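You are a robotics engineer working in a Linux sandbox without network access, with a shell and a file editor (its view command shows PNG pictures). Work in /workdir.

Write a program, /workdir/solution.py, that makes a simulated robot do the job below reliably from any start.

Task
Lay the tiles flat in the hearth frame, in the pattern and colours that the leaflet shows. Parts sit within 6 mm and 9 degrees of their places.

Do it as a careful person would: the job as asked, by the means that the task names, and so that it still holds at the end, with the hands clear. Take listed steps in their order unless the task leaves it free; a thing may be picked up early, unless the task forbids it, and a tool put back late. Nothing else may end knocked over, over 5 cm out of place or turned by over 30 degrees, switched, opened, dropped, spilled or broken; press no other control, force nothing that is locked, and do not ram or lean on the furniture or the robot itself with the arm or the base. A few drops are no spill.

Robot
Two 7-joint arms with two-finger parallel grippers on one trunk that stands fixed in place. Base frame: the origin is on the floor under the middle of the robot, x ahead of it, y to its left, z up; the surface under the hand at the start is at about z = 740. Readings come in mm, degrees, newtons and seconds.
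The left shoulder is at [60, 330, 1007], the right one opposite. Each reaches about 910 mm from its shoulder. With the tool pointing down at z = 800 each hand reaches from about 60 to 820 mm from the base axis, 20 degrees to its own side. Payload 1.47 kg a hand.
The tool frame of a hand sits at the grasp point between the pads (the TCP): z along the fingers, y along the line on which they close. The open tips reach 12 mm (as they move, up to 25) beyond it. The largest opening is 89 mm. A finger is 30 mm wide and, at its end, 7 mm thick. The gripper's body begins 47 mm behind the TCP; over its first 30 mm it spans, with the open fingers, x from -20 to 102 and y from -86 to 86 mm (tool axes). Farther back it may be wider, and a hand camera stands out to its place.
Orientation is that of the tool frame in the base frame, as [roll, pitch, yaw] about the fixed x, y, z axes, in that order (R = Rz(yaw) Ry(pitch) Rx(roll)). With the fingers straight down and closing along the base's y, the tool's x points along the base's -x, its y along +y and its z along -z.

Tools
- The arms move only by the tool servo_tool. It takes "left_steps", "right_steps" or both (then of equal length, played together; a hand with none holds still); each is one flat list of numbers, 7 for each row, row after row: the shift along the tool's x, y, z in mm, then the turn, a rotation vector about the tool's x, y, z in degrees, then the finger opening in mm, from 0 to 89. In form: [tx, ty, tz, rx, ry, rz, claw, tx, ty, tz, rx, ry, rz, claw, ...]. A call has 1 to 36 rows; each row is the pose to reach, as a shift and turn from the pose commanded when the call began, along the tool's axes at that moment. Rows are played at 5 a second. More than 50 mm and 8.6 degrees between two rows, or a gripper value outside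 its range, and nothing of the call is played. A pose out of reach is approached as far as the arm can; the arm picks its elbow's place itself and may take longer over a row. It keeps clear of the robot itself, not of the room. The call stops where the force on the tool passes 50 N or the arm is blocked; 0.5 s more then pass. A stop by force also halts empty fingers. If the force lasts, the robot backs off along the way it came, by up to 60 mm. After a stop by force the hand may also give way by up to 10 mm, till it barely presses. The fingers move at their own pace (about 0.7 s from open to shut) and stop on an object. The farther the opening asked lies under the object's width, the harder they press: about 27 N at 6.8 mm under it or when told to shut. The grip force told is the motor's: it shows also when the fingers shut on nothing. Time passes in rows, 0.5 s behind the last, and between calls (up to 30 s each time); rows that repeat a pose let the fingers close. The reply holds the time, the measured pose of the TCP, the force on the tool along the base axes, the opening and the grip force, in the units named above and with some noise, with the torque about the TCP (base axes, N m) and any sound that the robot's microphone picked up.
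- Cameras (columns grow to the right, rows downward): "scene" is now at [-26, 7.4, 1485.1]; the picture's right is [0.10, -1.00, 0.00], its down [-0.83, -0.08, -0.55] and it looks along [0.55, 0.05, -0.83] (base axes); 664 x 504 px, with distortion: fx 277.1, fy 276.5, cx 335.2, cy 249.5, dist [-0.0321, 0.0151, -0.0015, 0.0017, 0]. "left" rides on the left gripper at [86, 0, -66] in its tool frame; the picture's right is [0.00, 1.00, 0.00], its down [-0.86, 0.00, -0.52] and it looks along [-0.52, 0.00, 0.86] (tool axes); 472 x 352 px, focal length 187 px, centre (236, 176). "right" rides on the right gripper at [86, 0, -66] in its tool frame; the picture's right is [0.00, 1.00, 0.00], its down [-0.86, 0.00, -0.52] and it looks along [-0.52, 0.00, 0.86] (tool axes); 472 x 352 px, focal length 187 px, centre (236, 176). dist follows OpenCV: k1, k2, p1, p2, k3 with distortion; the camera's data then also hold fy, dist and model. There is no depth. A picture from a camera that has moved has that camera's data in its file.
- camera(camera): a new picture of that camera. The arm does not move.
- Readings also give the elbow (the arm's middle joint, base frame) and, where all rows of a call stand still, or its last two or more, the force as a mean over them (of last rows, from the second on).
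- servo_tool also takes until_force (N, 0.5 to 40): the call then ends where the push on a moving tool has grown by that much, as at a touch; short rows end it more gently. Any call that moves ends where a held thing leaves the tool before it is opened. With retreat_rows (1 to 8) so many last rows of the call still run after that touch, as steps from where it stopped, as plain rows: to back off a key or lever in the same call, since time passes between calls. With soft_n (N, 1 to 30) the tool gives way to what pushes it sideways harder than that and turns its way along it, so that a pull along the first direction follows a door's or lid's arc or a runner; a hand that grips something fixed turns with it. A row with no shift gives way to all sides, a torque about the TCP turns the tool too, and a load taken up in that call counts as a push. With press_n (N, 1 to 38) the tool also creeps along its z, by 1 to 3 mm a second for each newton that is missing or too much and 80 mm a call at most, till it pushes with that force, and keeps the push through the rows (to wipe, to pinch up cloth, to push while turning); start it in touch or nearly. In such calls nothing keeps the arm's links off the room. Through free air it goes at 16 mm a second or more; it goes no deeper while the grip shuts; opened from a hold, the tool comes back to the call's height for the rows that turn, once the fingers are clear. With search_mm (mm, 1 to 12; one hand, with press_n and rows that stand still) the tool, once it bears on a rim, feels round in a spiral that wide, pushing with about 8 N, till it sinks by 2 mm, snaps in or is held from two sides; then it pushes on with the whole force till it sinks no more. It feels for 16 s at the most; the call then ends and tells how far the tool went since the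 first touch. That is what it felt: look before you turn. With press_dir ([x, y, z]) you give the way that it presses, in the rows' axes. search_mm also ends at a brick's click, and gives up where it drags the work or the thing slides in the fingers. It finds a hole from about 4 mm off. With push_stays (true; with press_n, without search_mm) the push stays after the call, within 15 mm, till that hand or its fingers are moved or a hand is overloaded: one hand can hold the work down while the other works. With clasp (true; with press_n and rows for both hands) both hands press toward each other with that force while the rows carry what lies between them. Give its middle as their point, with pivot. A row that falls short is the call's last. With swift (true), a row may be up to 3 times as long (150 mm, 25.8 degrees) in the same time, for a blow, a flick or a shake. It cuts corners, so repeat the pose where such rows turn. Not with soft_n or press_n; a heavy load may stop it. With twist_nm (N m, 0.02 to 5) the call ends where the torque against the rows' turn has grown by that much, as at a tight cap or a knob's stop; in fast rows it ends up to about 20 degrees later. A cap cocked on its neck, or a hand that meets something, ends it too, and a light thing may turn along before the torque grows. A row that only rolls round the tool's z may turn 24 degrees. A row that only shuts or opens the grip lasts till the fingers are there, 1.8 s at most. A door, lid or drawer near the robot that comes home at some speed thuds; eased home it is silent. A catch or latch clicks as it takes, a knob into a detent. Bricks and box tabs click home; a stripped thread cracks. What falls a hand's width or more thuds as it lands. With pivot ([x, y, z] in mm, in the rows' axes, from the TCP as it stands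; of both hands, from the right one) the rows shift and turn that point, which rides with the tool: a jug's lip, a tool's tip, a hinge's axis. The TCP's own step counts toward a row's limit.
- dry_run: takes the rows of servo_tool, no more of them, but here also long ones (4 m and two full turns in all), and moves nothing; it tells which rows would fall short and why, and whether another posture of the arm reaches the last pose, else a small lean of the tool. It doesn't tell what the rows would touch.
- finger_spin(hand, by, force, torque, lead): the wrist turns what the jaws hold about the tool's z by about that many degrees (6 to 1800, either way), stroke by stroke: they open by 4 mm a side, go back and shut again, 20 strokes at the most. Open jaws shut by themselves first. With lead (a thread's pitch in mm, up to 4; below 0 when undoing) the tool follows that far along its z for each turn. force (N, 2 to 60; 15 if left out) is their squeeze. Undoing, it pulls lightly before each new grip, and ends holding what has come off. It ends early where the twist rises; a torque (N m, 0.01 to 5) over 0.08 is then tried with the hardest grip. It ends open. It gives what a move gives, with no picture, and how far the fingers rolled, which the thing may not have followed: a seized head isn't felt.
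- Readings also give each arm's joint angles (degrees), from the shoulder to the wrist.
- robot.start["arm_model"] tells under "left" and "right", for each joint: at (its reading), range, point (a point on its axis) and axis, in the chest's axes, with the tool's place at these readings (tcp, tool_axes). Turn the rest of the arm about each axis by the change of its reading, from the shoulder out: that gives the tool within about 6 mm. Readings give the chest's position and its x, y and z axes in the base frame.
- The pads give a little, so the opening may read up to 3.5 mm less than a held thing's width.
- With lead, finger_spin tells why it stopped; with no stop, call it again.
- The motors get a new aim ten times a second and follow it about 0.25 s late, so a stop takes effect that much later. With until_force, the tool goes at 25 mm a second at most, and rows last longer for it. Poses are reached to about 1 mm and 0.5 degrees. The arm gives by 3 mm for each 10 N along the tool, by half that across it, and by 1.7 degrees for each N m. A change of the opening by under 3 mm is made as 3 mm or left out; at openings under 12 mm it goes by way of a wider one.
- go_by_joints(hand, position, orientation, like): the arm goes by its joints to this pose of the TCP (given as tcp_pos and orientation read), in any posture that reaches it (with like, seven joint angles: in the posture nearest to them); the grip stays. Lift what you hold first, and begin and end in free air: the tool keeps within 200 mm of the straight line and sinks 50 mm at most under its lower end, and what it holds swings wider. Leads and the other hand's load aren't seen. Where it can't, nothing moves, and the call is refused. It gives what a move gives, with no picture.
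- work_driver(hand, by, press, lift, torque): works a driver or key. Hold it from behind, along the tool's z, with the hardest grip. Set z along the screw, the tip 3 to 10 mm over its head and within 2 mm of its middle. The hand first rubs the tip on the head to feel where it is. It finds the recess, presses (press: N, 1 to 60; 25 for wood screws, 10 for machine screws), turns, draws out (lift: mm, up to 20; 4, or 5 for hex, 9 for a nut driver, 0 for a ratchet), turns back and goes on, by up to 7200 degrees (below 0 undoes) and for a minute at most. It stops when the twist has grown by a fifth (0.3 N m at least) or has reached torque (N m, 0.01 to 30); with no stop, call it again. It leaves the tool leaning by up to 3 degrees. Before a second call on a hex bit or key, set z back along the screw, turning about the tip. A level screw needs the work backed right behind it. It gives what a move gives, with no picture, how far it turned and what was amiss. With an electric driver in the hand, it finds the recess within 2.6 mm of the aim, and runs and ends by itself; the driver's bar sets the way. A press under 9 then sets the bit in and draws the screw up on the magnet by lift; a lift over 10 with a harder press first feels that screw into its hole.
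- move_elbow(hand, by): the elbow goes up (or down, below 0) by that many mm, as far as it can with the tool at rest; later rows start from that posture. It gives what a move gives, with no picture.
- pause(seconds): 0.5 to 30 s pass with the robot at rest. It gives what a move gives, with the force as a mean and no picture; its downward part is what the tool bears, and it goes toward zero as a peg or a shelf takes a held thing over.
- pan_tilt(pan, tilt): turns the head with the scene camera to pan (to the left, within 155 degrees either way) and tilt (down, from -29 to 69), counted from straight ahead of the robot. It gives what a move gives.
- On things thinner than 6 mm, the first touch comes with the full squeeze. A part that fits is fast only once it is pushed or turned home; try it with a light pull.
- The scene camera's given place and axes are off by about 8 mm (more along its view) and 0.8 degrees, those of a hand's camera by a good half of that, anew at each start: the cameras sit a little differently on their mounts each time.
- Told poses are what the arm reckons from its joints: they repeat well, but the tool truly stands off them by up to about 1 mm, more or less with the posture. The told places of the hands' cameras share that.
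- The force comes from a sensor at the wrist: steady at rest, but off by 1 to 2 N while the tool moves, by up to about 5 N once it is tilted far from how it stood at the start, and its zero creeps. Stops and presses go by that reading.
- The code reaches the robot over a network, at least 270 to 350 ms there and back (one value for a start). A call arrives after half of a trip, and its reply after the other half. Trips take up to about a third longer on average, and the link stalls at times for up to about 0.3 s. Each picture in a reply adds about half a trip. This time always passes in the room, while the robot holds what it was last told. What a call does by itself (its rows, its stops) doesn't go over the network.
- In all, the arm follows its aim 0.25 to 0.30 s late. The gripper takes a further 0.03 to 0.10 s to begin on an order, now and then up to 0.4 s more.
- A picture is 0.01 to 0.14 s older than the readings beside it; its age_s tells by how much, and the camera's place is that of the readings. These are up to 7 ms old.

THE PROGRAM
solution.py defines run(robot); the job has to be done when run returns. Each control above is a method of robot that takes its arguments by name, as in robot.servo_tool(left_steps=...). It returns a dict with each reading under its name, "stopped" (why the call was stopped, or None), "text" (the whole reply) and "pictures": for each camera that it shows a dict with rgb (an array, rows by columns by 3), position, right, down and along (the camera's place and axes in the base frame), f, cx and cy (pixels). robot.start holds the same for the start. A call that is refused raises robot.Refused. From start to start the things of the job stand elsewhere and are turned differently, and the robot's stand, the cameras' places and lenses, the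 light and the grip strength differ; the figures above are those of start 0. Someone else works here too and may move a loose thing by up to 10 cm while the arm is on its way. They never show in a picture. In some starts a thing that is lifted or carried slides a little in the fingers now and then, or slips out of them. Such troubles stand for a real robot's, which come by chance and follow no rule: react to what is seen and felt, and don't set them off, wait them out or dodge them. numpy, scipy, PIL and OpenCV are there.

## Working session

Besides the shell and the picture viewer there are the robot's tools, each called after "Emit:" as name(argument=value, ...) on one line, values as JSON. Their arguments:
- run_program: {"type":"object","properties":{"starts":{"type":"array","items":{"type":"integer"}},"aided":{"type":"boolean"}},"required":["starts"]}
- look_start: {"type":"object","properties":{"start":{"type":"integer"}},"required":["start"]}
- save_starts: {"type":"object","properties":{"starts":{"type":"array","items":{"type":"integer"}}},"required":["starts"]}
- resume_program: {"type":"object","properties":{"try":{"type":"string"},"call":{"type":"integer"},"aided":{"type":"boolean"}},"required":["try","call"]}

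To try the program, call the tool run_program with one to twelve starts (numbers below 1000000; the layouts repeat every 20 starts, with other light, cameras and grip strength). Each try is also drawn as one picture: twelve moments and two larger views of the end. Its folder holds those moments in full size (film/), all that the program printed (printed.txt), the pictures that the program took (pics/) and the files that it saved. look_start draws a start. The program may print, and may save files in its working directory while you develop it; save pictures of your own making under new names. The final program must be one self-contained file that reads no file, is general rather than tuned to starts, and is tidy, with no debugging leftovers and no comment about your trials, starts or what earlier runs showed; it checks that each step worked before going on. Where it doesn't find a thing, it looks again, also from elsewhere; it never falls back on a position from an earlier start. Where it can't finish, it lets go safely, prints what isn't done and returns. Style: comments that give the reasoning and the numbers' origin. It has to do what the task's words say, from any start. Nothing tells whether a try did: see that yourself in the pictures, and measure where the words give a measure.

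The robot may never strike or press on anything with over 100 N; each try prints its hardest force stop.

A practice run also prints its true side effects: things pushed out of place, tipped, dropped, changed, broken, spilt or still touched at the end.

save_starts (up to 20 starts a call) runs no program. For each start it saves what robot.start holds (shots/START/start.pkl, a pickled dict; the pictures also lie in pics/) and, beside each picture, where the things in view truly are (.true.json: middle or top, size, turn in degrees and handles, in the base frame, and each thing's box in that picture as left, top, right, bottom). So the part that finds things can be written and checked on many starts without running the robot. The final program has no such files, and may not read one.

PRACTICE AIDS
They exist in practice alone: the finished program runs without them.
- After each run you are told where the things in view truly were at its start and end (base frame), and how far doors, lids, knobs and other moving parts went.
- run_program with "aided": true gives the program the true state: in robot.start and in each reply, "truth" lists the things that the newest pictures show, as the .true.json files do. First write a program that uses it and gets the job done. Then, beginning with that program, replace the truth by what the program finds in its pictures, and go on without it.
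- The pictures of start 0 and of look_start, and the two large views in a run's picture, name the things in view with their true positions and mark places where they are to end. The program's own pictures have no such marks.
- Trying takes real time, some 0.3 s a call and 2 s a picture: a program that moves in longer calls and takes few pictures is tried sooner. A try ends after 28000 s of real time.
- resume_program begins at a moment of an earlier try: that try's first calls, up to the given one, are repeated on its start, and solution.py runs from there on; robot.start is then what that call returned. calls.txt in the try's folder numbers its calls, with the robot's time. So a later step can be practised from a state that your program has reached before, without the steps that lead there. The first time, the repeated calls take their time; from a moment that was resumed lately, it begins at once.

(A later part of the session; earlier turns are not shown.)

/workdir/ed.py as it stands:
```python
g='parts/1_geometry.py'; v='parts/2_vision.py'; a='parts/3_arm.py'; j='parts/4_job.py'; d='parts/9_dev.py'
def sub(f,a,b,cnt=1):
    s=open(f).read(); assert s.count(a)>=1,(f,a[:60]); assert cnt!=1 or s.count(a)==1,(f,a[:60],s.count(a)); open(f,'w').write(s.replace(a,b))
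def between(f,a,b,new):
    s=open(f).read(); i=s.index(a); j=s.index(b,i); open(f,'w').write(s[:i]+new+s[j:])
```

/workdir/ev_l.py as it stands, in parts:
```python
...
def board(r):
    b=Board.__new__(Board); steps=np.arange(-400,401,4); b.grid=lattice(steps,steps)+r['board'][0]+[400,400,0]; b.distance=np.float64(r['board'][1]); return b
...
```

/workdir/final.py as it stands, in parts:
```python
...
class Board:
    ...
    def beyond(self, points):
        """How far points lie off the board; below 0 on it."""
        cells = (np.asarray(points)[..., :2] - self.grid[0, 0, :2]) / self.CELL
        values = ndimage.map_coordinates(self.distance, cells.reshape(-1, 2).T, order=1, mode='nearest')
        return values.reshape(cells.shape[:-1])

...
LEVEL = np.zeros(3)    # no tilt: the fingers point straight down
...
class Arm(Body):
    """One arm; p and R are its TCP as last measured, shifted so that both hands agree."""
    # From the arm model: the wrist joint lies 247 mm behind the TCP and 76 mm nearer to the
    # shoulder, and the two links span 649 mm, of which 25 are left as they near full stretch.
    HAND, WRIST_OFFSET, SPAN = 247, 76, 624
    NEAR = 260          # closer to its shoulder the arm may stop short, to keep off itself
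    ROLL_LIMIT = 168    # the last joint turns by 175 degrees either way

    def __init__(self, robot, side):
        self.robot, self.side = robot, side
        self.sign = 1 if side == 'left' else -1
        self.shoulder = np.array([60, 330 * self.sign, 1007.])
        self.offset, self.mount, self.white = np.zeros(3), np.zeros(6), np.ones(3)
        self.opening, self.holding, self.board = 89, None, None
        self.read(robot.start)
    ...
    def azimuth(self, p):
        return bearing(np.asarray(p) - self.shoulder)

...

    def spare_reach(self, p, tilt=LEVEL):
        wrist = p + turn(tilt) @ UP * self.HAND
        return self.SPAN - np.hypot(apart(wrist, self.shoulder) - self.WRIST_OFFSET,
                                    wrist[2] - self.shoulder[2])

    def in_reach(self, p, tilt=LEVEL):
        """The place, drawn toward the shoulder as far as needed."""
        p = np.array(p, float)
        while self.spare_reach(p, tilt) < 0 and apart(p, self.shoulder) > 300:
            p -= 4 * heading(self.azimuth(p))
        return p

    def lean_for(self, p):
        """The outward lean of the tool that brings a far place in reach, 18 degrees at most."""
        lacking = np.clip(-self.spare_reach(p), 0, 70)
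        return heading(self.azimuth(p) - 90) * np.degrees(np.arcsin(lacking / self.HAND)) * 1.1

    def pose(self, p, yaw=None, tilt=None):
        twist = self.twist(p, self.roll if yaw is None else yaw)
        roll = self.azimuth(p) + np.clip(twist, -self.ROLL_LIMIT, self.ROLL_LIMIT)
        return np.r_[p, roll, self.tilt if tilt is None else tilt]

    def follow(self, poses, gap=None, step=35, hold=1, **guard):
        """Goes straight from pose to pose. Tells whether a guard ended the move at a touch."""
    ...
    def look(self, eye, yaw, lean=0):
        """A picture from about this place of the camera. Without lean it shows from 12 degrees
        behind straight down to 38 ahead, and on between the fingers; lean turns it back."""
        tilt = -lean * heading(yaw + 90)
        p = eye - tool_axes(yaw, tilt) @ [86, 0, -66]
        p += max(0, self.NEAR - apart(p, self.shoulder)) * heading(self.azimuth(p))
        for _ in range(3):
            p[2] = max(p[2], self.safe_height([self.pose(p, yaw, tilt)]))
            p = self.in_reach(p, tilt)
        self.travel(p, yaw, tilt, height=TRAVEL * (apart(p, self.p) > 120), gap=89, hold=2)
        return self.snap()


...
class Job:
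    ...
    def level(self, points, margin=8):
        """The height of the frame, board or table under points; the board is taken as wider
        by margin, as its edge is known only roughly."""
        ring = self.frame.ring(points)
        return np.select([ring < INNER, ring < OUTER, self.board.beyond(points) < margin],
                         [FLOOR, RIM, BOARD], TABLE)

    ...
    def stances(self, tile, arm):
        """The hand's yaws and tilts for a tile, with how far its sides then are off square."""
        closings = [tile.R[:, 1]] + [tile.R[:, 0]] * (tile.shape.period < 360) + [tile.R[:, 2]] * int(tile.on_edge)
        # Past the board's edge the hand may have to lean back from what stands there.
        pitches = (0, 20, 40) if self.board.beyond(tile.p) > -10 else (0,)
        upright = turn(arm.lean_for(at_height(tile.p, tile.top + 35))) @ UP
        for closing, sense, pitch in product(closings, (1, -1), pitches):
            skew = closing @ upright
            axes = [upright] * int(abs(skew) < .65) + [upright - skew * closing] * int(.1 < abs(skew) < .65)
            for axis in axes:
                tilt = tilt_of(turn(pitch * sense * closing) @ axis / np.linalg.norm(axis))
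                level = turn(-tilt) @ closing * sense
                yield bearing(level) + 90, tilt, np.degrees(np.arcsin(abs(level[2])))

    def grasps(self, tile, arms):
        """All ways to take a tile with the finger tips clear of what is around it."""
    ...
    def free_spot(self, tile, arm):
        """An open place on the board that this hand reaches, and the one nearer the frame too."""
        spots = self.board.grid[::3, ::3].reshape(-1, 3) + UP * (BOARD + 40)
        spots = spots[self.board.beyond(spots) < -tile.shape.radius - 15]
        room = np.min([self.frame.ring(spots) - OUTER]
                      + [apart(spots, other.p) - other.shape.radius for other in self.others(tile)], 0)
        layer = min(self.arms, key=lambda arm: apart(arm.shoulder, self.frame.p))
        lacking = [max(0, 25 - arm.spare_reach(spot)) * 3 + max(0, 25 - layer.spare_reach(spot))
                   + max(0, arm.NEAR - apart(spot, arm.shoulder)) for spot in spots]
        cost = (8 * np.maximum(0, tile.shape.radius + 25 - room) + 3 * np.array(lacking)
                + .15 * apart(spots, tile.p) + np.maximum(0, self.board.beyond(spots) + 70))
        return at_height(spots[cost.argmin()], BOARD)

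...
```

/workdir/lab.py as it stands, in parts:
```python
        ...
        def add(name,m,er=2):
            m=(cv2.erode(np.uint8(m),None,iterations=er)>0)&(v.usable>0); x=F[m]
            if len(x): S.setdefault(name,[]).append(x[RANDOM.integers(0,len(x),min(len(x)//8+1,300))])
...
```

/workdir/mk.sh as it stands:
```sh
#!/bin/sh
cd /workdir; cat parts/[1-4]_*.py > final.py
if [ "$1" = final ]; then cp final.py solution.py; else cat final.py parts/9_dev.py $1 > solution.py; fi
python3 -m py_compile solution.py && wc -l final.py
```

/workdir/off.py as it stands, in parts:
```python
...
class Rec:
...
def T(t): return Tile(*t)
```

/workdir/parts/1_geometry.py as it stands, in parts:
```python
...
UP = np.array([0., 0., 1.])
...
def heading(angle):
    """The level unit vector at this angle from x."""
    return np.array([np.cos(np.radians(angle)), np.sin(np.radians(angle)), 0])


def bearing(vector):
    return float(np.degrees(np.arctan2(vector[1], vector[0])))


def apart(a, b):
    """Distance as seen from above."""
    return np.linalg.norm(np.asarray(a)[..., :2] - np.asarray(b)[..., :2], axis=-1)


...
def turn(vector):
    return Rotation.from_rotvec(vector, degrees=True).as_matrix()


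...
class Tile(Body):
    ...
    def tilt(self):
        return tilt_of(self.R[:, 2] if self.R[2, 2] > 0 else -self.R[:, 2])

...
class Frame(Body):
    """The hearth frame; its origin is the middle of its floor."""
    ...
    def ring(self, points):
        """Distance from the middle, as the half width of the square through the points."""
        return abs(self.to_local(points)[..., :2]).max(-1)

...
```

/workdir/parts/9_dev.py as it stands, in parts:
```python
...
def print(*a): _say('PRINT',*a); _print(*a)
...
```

```bash
cd /workdir && cut -c1-150 runs/014_start6/printed.txt | head -30; cat runs/014_start6/calls.txt | tail -5
```

```text
0 -90 785 left hand would fall short: row 7, 8, 9, 10 (row 7: joint 2, 4 at its end (1 is at the shoulder); short by 10.0 mm and 0.0 degrees; no clear
0 -90 860 left hand would fall short: row 8, 9, 10 (row 8: the arm would meet the robot's body; short by 18.0 mm and 0.0 degrees; no clear posture rea
0 0 785 left hand would fall short: row 7, 8, 9, 10 (row 7: joint 4 at its end (1 is at the shoulder); short by 20.0 mm and 0.0 degrees; no clear post
0 0 860 left hand would fall short: row 9, 10 (row 9: the arm would meet the robot's body; short by 5.0 mm and 0.0 degrees; no clear posture reaches t
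0 90 785 left hand would fall short: row 6, 7, 8, 9, 10 (row 6: the arm would meet the robot's body; short by 9.0 mm and 0.0 degrees; no clear posture
0 90 860 left hand would fall short: row 8, 9, 10 (row 8: the arm would meet the robot's body; short by 19.0 mm and 0.0 degrees; no clear posture reac
0 160 785 left hand would fall short: row 6, 7, 8, 9, 10 (row 6: joint 4, 7 at its end (1 is at the shoulder); short by 22.0 mm and 0.0 degrees; no cl
0 160 860 left hand would fall short: row 7, 8, 9, 10 (row 7: the arm would meet the robot's body; short by 10.0 mm and 0.0 degrees; no clear posture 
-35 -90 785 left hand would fall short: row 7, 8, 9, 10 (row 7: joint 4 at its end (1 is at the shoulder); short by 20.0 mm and 0.0 degrees; no clear 
-35 -90 860 left hand would fall short: row 8, 9, 10 (row 8: the arm would meet the robot's body; short by 18.0 mm and 0.0 degrees; no clear posture r
-35 0 785 left hand would fall short: row 6, 7, 8, 9, 10 (row 6: the arm would meet the robot's body; short by 8.0 mm and 0.0 degrees; no clear postur
-35 0 860 left hand would fall short: row 9, 10 (row 9: the arm would meet the robot's body; short by 5.0 mm and 0.0 degrees; no clear posture reaches
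-35 90 785 left hand would fall short: row 6, 7, 8, 9, 10 (row 6: the arm would meet the robot's body; short by 10.0 mm and 0.0 degrees; no clear post
-35 90 860 left hand would fall short: row 8, 9, 10 (row 8: the arm would meet the robot's body; short by 19.0 mm and 0.0 degrees; no clear posture re
-35 160 785 left hand would fall short: row 6, 7, 8, 9, 10 (row 6: joint 4, 7 at its end (1 is at the shoulder); short by 22.0 mm and 0.0 degrees; no 
-35 160 860 left hand would fall short: row 7, 8, 9, 10 (row 7: the arm would meet the robot's body; short by 10.0 mm and 0.0 degrees; no clear postur
30 -90 785 left hand would fall short: row 7, 8, 9, 10 (row 7: joint 2, 4 at its end (1 is at the shoulder); short by 11.0 mm and 0.0 degrees; no clea
30 -90 860 left hand would fall short: row 8, 9, 10 (row 8: the arm would meet the robot's body; short by 18.0 mm and 0.0 degrees; no clear posture re
30 0 785 left hand would fall short: row 7, 8, 9, 10 (row 7: joint 4 at its end (1 is at the shoulder); short by 20.0 mm and 0.0 degrees; no clear pos
30 0 860 left hand would fall short: row 9, 10 (row 9: the arm would meet the robot's body; short by 6.0 mm and 0.0 degrees; no clear posture reaches 
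30 90 785 left hand would fall short: row 7, 8, 9, 10 (row 7: joint 4 at its end (1 is at the shoulder); short by 20.0 mm and 0.0 degrees; no clear po
30 90 860 left hand would fall short: row 8, 9, 10 (row 8: the arm would meet the robot's body; short by 18.0 mm and 0.0 degrees; no clear posture rea
30 160 785 left hand would fall short: row 5, 6, 7, 8, 9, 10 (row 5: the arm would meet the robot's body; short by 10.0 mm and 0.0 degrees; no clear p
30 160 860 left hand would fall short: row 7, 8, 9, 10 (row 7: the arm would meet the robot's body; short by 10.0 mm and 0.0 degrees; no clear posture
35 57.7 s dry_run
36 58.1 s dry_run
37 61.0 s servo_tool
38 61.4 s dry_run
39 61.7 s dry_run
```

View /workdir/runs/014_start6/film.png

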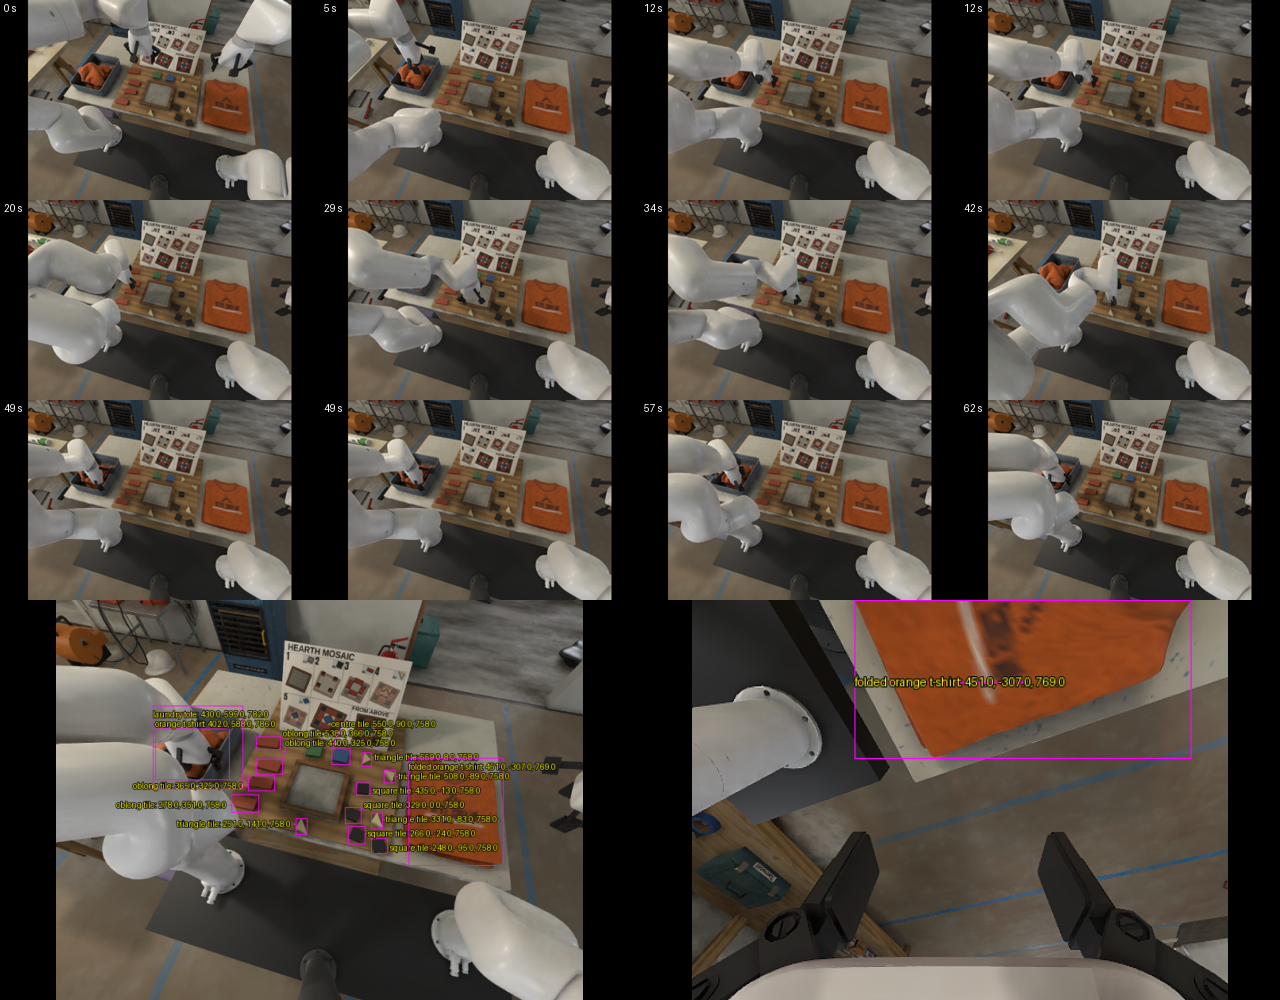

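```bash
cd /workdir && python3 - <<'E'
from ed import *
sub(a,'''        p += max(0, self.NEAR - apart(p, self.shoulder)) * heading(self.azimuth(p))
''','')
sub(a,"    NEAR = 260          # closer to its shoulder the arm may stop short, to keep off itself\n","    NEAR = 205          # with the wrist any closer to the shoulder, the folded arm meets itself\n")
between(a,"    def spare_reach(self","    def pose(self",'''    def spare_reach(self, p, tilt=LEVEL):
        """By how much a pose is neither too far nor too near."""
        wrist = p + turn(tilt) @ UP * self.HAND
        out, up = apart(wrist, self.shoulder), wrist[2] - self.shoulder[2]
        return min(self.SPAN - np.hypot(out - self.WRIST_OFFSET, up), out - self.NEAR)

    def to_ease(self, p):
        """The level way to the middle of the arm's reach, 450 mm from the shoulder."""
        return heading(self.azimuth(p)) * (450 - apart(p, self.shoulder))

    def in_reach(self, p, tilt=LEVEL):
        """The place, drawn into reach as far as needed."""
        for place in np.linspace(p, p + self.to_ease(p), 100):
            if self.spare_reach(place, tilt) >= 0:
                break
        return place

    def lean_for(self, p):
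        """The lean of the tool that brings a place in reach, 18 degrees at most."""
        lacking = np.clip(-self.spare_reach(p), 0, 70)
        return heading(bearing(self.to_ease(p)) + 90) * np.degrees(np.arcsin(lacking / self.HAND)) * 1.1

''')
sub(j,'''        lacking = [max(0, 25 - arm.spare_reach(spot)) * 3 + max(0, 25 - layer.spare_reach(spot))
                   + max(0, arm.NEAR - apart(spot, arm.shoulder)) for spot in spots]
''','''        lacking = [max(0, 25 - arm.spare_reach(spot)) * 3 + max(0, 25 - layer.spare_reach(spot))
                   for spot in spots]
''')
E
./mk.sh
cat > pl2.py <<'E'
from ev_l import *
import types
# planner check on recorded close looks
def fake(side):
    st={f'{side}_tcp_pos':[400,100,900],f'{side}_orientation':[180,0,0],f'{side}_finger_gap':88,f'{side}_joint angles':[0]*7}
    return Arm(types.SimpleNamespace(start=st),side)
run=sys.argv[1]; R=Rec(run); lo,hi=map(int,sys.argv[2:4]); seen=set()
for r in R.rec:
    if r['kind']!='locate' or len(r['views'])>4 or not lo<=r['n']<=hi: continue
    t=T(r['out']); job=Job.__new__(Job); job.frame=Frame(*r['frame']); job.board=board(r)
    key=tuple((t.p/10).round())
    if job.frame.ring(t.p)<82 or key in seen: continue
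    seen.add(key)
    job.tiles=[T(o) for o in r['others']]+[t]; job.arms=[fake('left'),fake('right')]; t0=time.time()
    G=sorted(job.grasps(t,job.arms),key=lambda g:g.cost)
    print(r['n'],t.colour,t.p,'tilt',round(np.linalg.norm(t.tilt)),t.flat,'beyond',job.board.beyond(t.p).round(),len(G),f'{time.time()-t0:.2f}s')
    for g in G[:int(sys.argv[4])]: print('    ',g.arm.side,f'{g.cost:.0f}',g.p-t.p,f'yaw {g.yaw:.0f}',g.tilt[:2],f'w {g.width:.1f} open {g.opening:.0f} depth {g.depth:.1f}',g.true)
E
python3 pl2.py 012_start12 0 2000 1 2>&1 | head -70; python3 pl2.py 012_start14 400 700 2
```

```text
1534 final.py
63 black [ 407.9 -128.6  758.5] tilt 0 True beyond -28.0 104 0.06s
     left 7 [ 0.   0.  25.2] yaw 3 [0. 0.] w 39.0 open 51 depth 5.5 True
84 black [ 589.  -185.1  758.5] tilt 0 True beyond -97.0 98 0.06s
     right 0 [ 0.   0.  25.2] yaw 115 [0. 0.] w 39.0 open 51 depth 5.5 True
103 black [ 727.3 -189.8  758.5] tilt 0 True beyond -44.0 60 0.05s
     right 3 [ 0.   0.  25.2] yaw 151 [0. 0.] w 39.0 open 51 depth 5.5 True
149 black [ 426.6 -230.4  758.5] tilt 0 True beyond -47.0 120 0.05s
     left 6 [ 0.   0.  25.2] yaw 4 [0. 0.] w 39.0 open 51 depth 5.5 True
170 red [514.3 173.8 758.5] tilt 0 True beyond -88.0 120 0.07s
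     left 0 [ 0.   0.  25.2] yaw -85 [0. 0.] w 39.0 open 51 depth 5.5 True
190 red [449.3 206.3 758.5] tilt 0 True beyond -55.0 120 0.05s
     left 1 [ 0.   0.  25.2] yaw 262 [0. 0.] w 39.0 open 51 depth 5.5 True
211 red [706.6 133.3 758.5] tilt 0 True beyond -65.0 60 0.06s
     left 2 [ 0.   0.  25.2] yaw 92 [0. 0.] w 39.0 open 51 depth 5.5 True
232 red [599.7 299.  746.5] tilt 0 True beyond 41.0 95 0.12s
     right 668 [-1.1 -2.8 17.2] yaw 68 [ 34.5 -13.8] w 80.0 open 86 depth 11.8 False
323 red [601.9 289.6 746.5] tilt 0 True beyond 27.0 51 0.11s
     right 372 [ 0.9  3.4 16.9] yaw 75 [ 54.5 -14.2] w 80.0 open 89 depth 16.9 False
510 red [500.2 178.8 758.5] tilt 0 True beyond -80.0 120 0.06s
     left 0 [ 0.   0.  25.2] yaw -30 [0. 0.] w 39.0 open 51 depth 5.5 True
529 cream [ 522.2 -172.3  758.5] tilt 0 True beyond -108.0 60 0.03s
     left 0 [ 0.  0. 26.] yaw 50 [0. 0.] w 27.4 open 39 depth 5.5 True
551 cream [ 666.9 -173.2  758.5] tilt 0 True beyond -104.0 30 0.03s
     right 0 [ 0.  0. 26.] yaw 48 [0. 0.] w 27.4 open 39 depth 5.5 True
570 cream [ 520.8 -249.1  758.5] tilt 0 True beyond -32.0 60 0.03s
     right 8 [ 0.  0. 26.] yaw 43 [0. 0.] w 27.4 open 39 depth 5.5 True
589 cream [ 664.9 -249.6  758.5] tilt 0 True beyond -35.0 30 0.02s
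     right 9 [ 0.  0. 26.] yaw 41 [0. 0.] w 27.4 open 39 depth 5.5 True
619 blue [687.  -72.8 758.5] tilt 0 True beyond -84.0 52 0.06s
     right 0 [ 0.   0.  22.8] yaw -77 [0. 0.] w 56.0 open 68 depth 5.5 True
414 cream [381.6  37.8 780.4] tilt 76 False beyond -51.0 72 0.05s
     left 118 [-1.2  5.8 23.2] yaw 12 [-14.1  -2.9] w 13.0 open 33 depth 11.8 False
     right 118 [-1.2  5.8 23.2] yaw 12 [-14.1  -2.9] w 13.0 open 33 depth 11.8 False
472 cream [388.3  35.2 773. ] tilt 12 False beyond -58.0 48 0.04s
     left 154 [-7.9 -1.5 24.1] yaw 11 [0. 0.] w 28.6 open 49 depth 6.2 False
     right 154 [-7.9 -1.5 24.1] yaw 11 [0. 0.] w 28.6 open 49 depth 6.2 False
476 cream [387.5  38.8 781.6] tilt 80 False beyond -57.0 84 0.05s
     left 112 [-2.   4.5 27. ] yaw 24 [-9.4 -4.2] w 13.0 open 33 depth 11.3 False
     right 112 [-2.   4.5 27. ] yaw 24 [-9.4 -4.2] w 13.0 open 33 depth 11.3 False
498 cream [395.   40.7 779.8] tilt 80 False beyond -65.0 180 0.10s
     left 114 [ 5.7  7.4 27.9] yaw 21 [-9.2 -3.6] w 13.0 open 33 depth 10.9 False
     right 114 [ 5.7  7.4 27.9] yaw 21 [-9.2 -3.6] w 13.0 open 33 depth 10.9 False
585 cream [ 570.9 -118.3  758.5] tilt 0 True beyond -66.0 60 0.02s
     left 0 [ 0.  0. 26.] yaw -16 [0. 0.] w 27.4 open 39 depth 5.5 True
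     right 0 [ 0.  0. 26.] yaw -16 [0. 0.] w 27.4 open 39 depth 5.5 True
604 cream [412.6 -65.1 758.5] tilt 0 True beyond -82.0 60 0.03s
     left 0 [ 0.  0. 26.] yaw -1 [0. 0.] w 27.4 open 39 depth 5.5 True
     right 0 [ 0.  0. 26.] yaw -1 [0. 0.] w 27.4 open 39 depth 5.5 True
608 cream [412.7 -65.  758.5] tilt 0 True beyond -83.0 60 0.03s
     left 0 [ 0.  0. 26.] yaw -1 [0. 0.] w 27.4 open 39 depth 5.5 True
     right 0 [ 0.  0. 26.] yaw -1 [0. 0.] w 27.4 open 39 depth 5.5 True
645 cream [414.3 -72.6 774.4] tilt 90 False beyond -84.0 60 0.03s
     left 101 [-0.  -0.  28.8] yaw -1 [0. 0.] w 13.0 open 33 depth 10.0 False
     right 101 [-0.  -0.  28.8] yaw -1 [0. 0.] w 13.0 open 33 depth 10.0 False
```

```bash
cd /workdir && python3 - <<'E'
from ed import *
sub(j,'''                yield bearing(level) + 90, tilt, np.degrees(np.arcsin(abs(level[2])))
''','''                if np.linalg.norm(tilt) < 45:
                    yield bearing(level) + 90, tilt, np.degrees(np.arcsin(abs(level[2])))
''')
E
./mk.sh; python3 pl2.py 012_start12 230 330 14;  python3 pl2.py 012_start0 0 1330 2 | grep -A2 "^[0-9]* red"; python3 pl2.py 012_start7 0 1330 2 | grep -A2 "^[0-9]* red"
```

```text
1535 final.py
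232 red [599.7 299.  746.5] tilt 0 True beyond 41.0 89 0.12s
     right 668 [-1.1 -2.8 17.2] yaw 68 [ 34.5 -13.8] w 80.0 open 86 depth 11.8 False
     left 727 [ 2.4  6.  17.2] yaw 68 [ 37.1 -14.9] w 80.0 open 89 depth 12.2 False
     left 743 [ 2.4  6.  17.2] yaw 68 [ 37.1 -14.9] w 80.0 open 89 depth 12.2 False
     left 749 [ 2.4  6.  17.2] yaw 68 [ 37.1 -14.9] w 80.0 open 86 depth 12.2 False
     right 838 [ 2.6  6.6 17.2] yaw 68 [ 34.5 -13.8] w 80.0 open 89 depth 12.0 False
     right 854 [ 2.6  6.6 17.2] yaw 68 [ 34.5 -13.8] w 80.0 open 89 depth 12.0 False
     right 868 [ 2.6  6.6 17.2] yaw 68 [ 34.5 -13.8] w 80.0 open 86 depth 12.0 False
     right 1026 [-0.2  4.9 20.5] yaw 66 [ 32.1 -19.5] w 81.8 open 89 depth 3.1 False
     right 1040 [-0.2  4.9 20.5] yaw 66 [ 32.1 -19.5] w 81.8 open 88 depth 3.1 False
     right 1042 [-0.2  4.9 20.5] yaw 66 [ 32.1 -19.5] w 81.8 open 89 depth 3.1 False
     left 1479 [ 3.   7.4 12.1] yaw 248 [0. 0.] w 80.0 open 89 depth 10.0 False
     left 1495 [ 3.   7.4 12.1] yaw 248 [0. 0.] w 80.0 open 89 depth 10.0 False
     left 1498 [-8.   3.2 23.1] yaw 158 [ 7.4 18.6] w 39.0 open 45 depth 11.2 False
     left 1503 [ 3.   7.4 12.1] yaw 248 [0. 0.] w 80.0 open 86 depth 10.0 False
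323 red [601.9 289.6 746.5] tilt 0 True beyond 27.0 48 0.07s
     left 457 [ 1.6  6.2 17.2] yaw 75 [ 38.7 -10.1] w 80.0 open 89 depth 12.2 False
     left 473 [ 1.6  6.2 17.2] yaw 75 [ 38.7 -10.1] w 80.0 open 89 depth 12.2 False
     left 480 [ 1.6  6.2 17.2] yaw 75 [ 38.7 -10.1] w 80.0 open 86 depth 12.2 False
     left 1208 [ 2.   7.7 12.1] yaw 255 [0. 0.] w 80.0 open 89 depth 10.0 False
     left 1224 [ 2.   7.7 12.1] yaw 255 [0. 0.] w 80.0 open 89 depth 10.0 False
     left 1231 [ 2.   7.7 12.1] yaw 255 [0. 0.] w 80.0 open 86 depth 10.0 False
     left 1258 [-2.2 -8.5 22.7] yaw 255 [-19.4   5.1] w 80.0 open 89 depth 3.0 False
     left 1274 [-2.2 -8.5 22.7] yaw 255 [-19.4   5.1] w 80.0 open 89 depth 3.0 False
     left 1278 [-2.2 -8.5 22.6] yaw 255 [-19.4   5.1] w 80.0 open 86 depth 3.2 False
     left 1369 [ 4.  15.5 12.1] yaw 255 [0. 0.] w 80.0 open 89 depth 10.0 False
     left 1381 [-0.3 -1.2 20. ] yaw 255 [-19.4   5.1] w 80.0 open 89 depth 5.7 False
     left 1385 [ 4.  15.5 12.1] yaw 255 [0. 0.] w 80.0 open 89 depth 10.0 False
     left 1392 [ 4.  15.5 12.1] yaw 255 [0. 0.] w 80.0 open 86 depth 10.0 False
     left 1397 [-0.3 -1.2 20. ] yaw 255 [-19.4   5.1] w 80.0 open 89 depth 5.7 False
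207 red [465.6 176.6 758.5] tilt 0 True beyond -87.0 100 0.03s
     left 0 [ 0.   0.  25.2] yaw -85 [0. 0.] w 39.0 open 51 depth 5.5 True
     right 0 [ 0.   0.  25.2] yaw -85 [0. 0.] w 39.0 open 51 depth 5.5 True
230 red [652.6 152.3 758.5] tilt 0 True beyond -70.0 108 0.04s
     left 0 [ 0.   0.  25.2] yaw 61 [0. 0.] w 39.0 open 51 depth 5.5 True
     left 0 [ 0.   0.  25.2] yaw 241 [0. 0.] w 39.0 open 51 depth 5.5 True
249 red [533.4 209.7 758.5] tilt 0 True beyond -54.0 108 0.03s
     left 0 [ 0.   0.  25.2] yaw 250 [0. 0.] w 39.0 open 51 depth 5.5 True
     left 16 [ 0.   0.  25.2] yaw 250 [0. 0.] w 39.0 open 59 depth 5.5 True
268 red [618.6 269.7 757.1] tilt 14 False beyond 10.0 162 0.08s
     left 123 [ 0.   0.  24.1] yaw -80 [0. 0.] w 39.1 open 59 depth 10.0 False
     left 136 [ 1.4 -7.9 26.1] yaw -80 [0. 0.] w 39.1 open 59 depth 10.0 False
284 red [512.1 167.8 758.5] tilt 0 True beyond -96.0 120 0.03s
     left 0 [ 0.   0.  25.2] yaw -90 [0. 0.] w 39.0 open 51 depth 5.5 True
     right 0 [ 0.   0.  25.2] yaw -90 [0. 0.] w 39.0 open 51 depth 5.5 True
184 red [547.3 241.9 758.5] tilt 0 True beyond -118.0 44 0.03s
     left 0 [ 0.   0.  25.2] yaw -85 [0. 0.] w 39.0 open 51 depth 5.5 True
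     left 0 [ 0.   0.  25.2] yaw 95 [0. 0.] w 39.0 open 51 depth 5.5 True
214 red [480.7 281.7 758.5] tilt 0 True beyond -79.0 84 0.03s
     left 0 [ 0.   0.  25.2] yaw 254 [0. 0.] w 39.0 open 51 depth 5.5 True
     left 9 [ 0.   0.  25.2] yaw 74 [0. 0.] w 39.0 open 51 depth 5.5 True
234 red [561.8 368.1 755.2] tilt 26 False beyond 12.0 136 0.06s
     left 153 [ 0.   0.  18.9] yaw 268 [0. 0.] w 80.4 open 89 depth 10.0 False
     left 156 [-0.3 -8.  19.3] yaw 268 [0. 0.] w 80.4 open 89 depth 10.0 False
252 red [559.6 289.1 758.5] tilt 0 True beyond -71.0 60 0.04s
     left 1 [ 0.   0.  25.2] yaw -14 [0. 0.] w 39.0 open 51 depth 5.5 True
     left 18 [ 0.   0.  25.2] yaw -14 [0. 0.] w 39.0 open 59 depth 5.5 True
314 red [373.3 334.9 758.5] tilt 0 True beyond 21.0 228 0.10s
     left 156 [  7.9 -13.9  12.1] yaw -61 [0. 0.] w 80.0 open 89 depth 10.0 False
     left 172 [  7.9 -13.9  12.1] yaw -61 [0. 0.] w 80.0 open 89 depth 10.0 False
328 red [437.8 267.2 758.5] tilt 0 True beyond -73.0 96 0.04s
     left 0 [ 0.   0.  25.2] yaw 15 [0. 0.] w 39.0 open 51 depth 5.5 True
     left 16 [ 0.   0.  25.2] yaw 195 [0. 0.] w 39.0 open 51 depth 5.5 True
```

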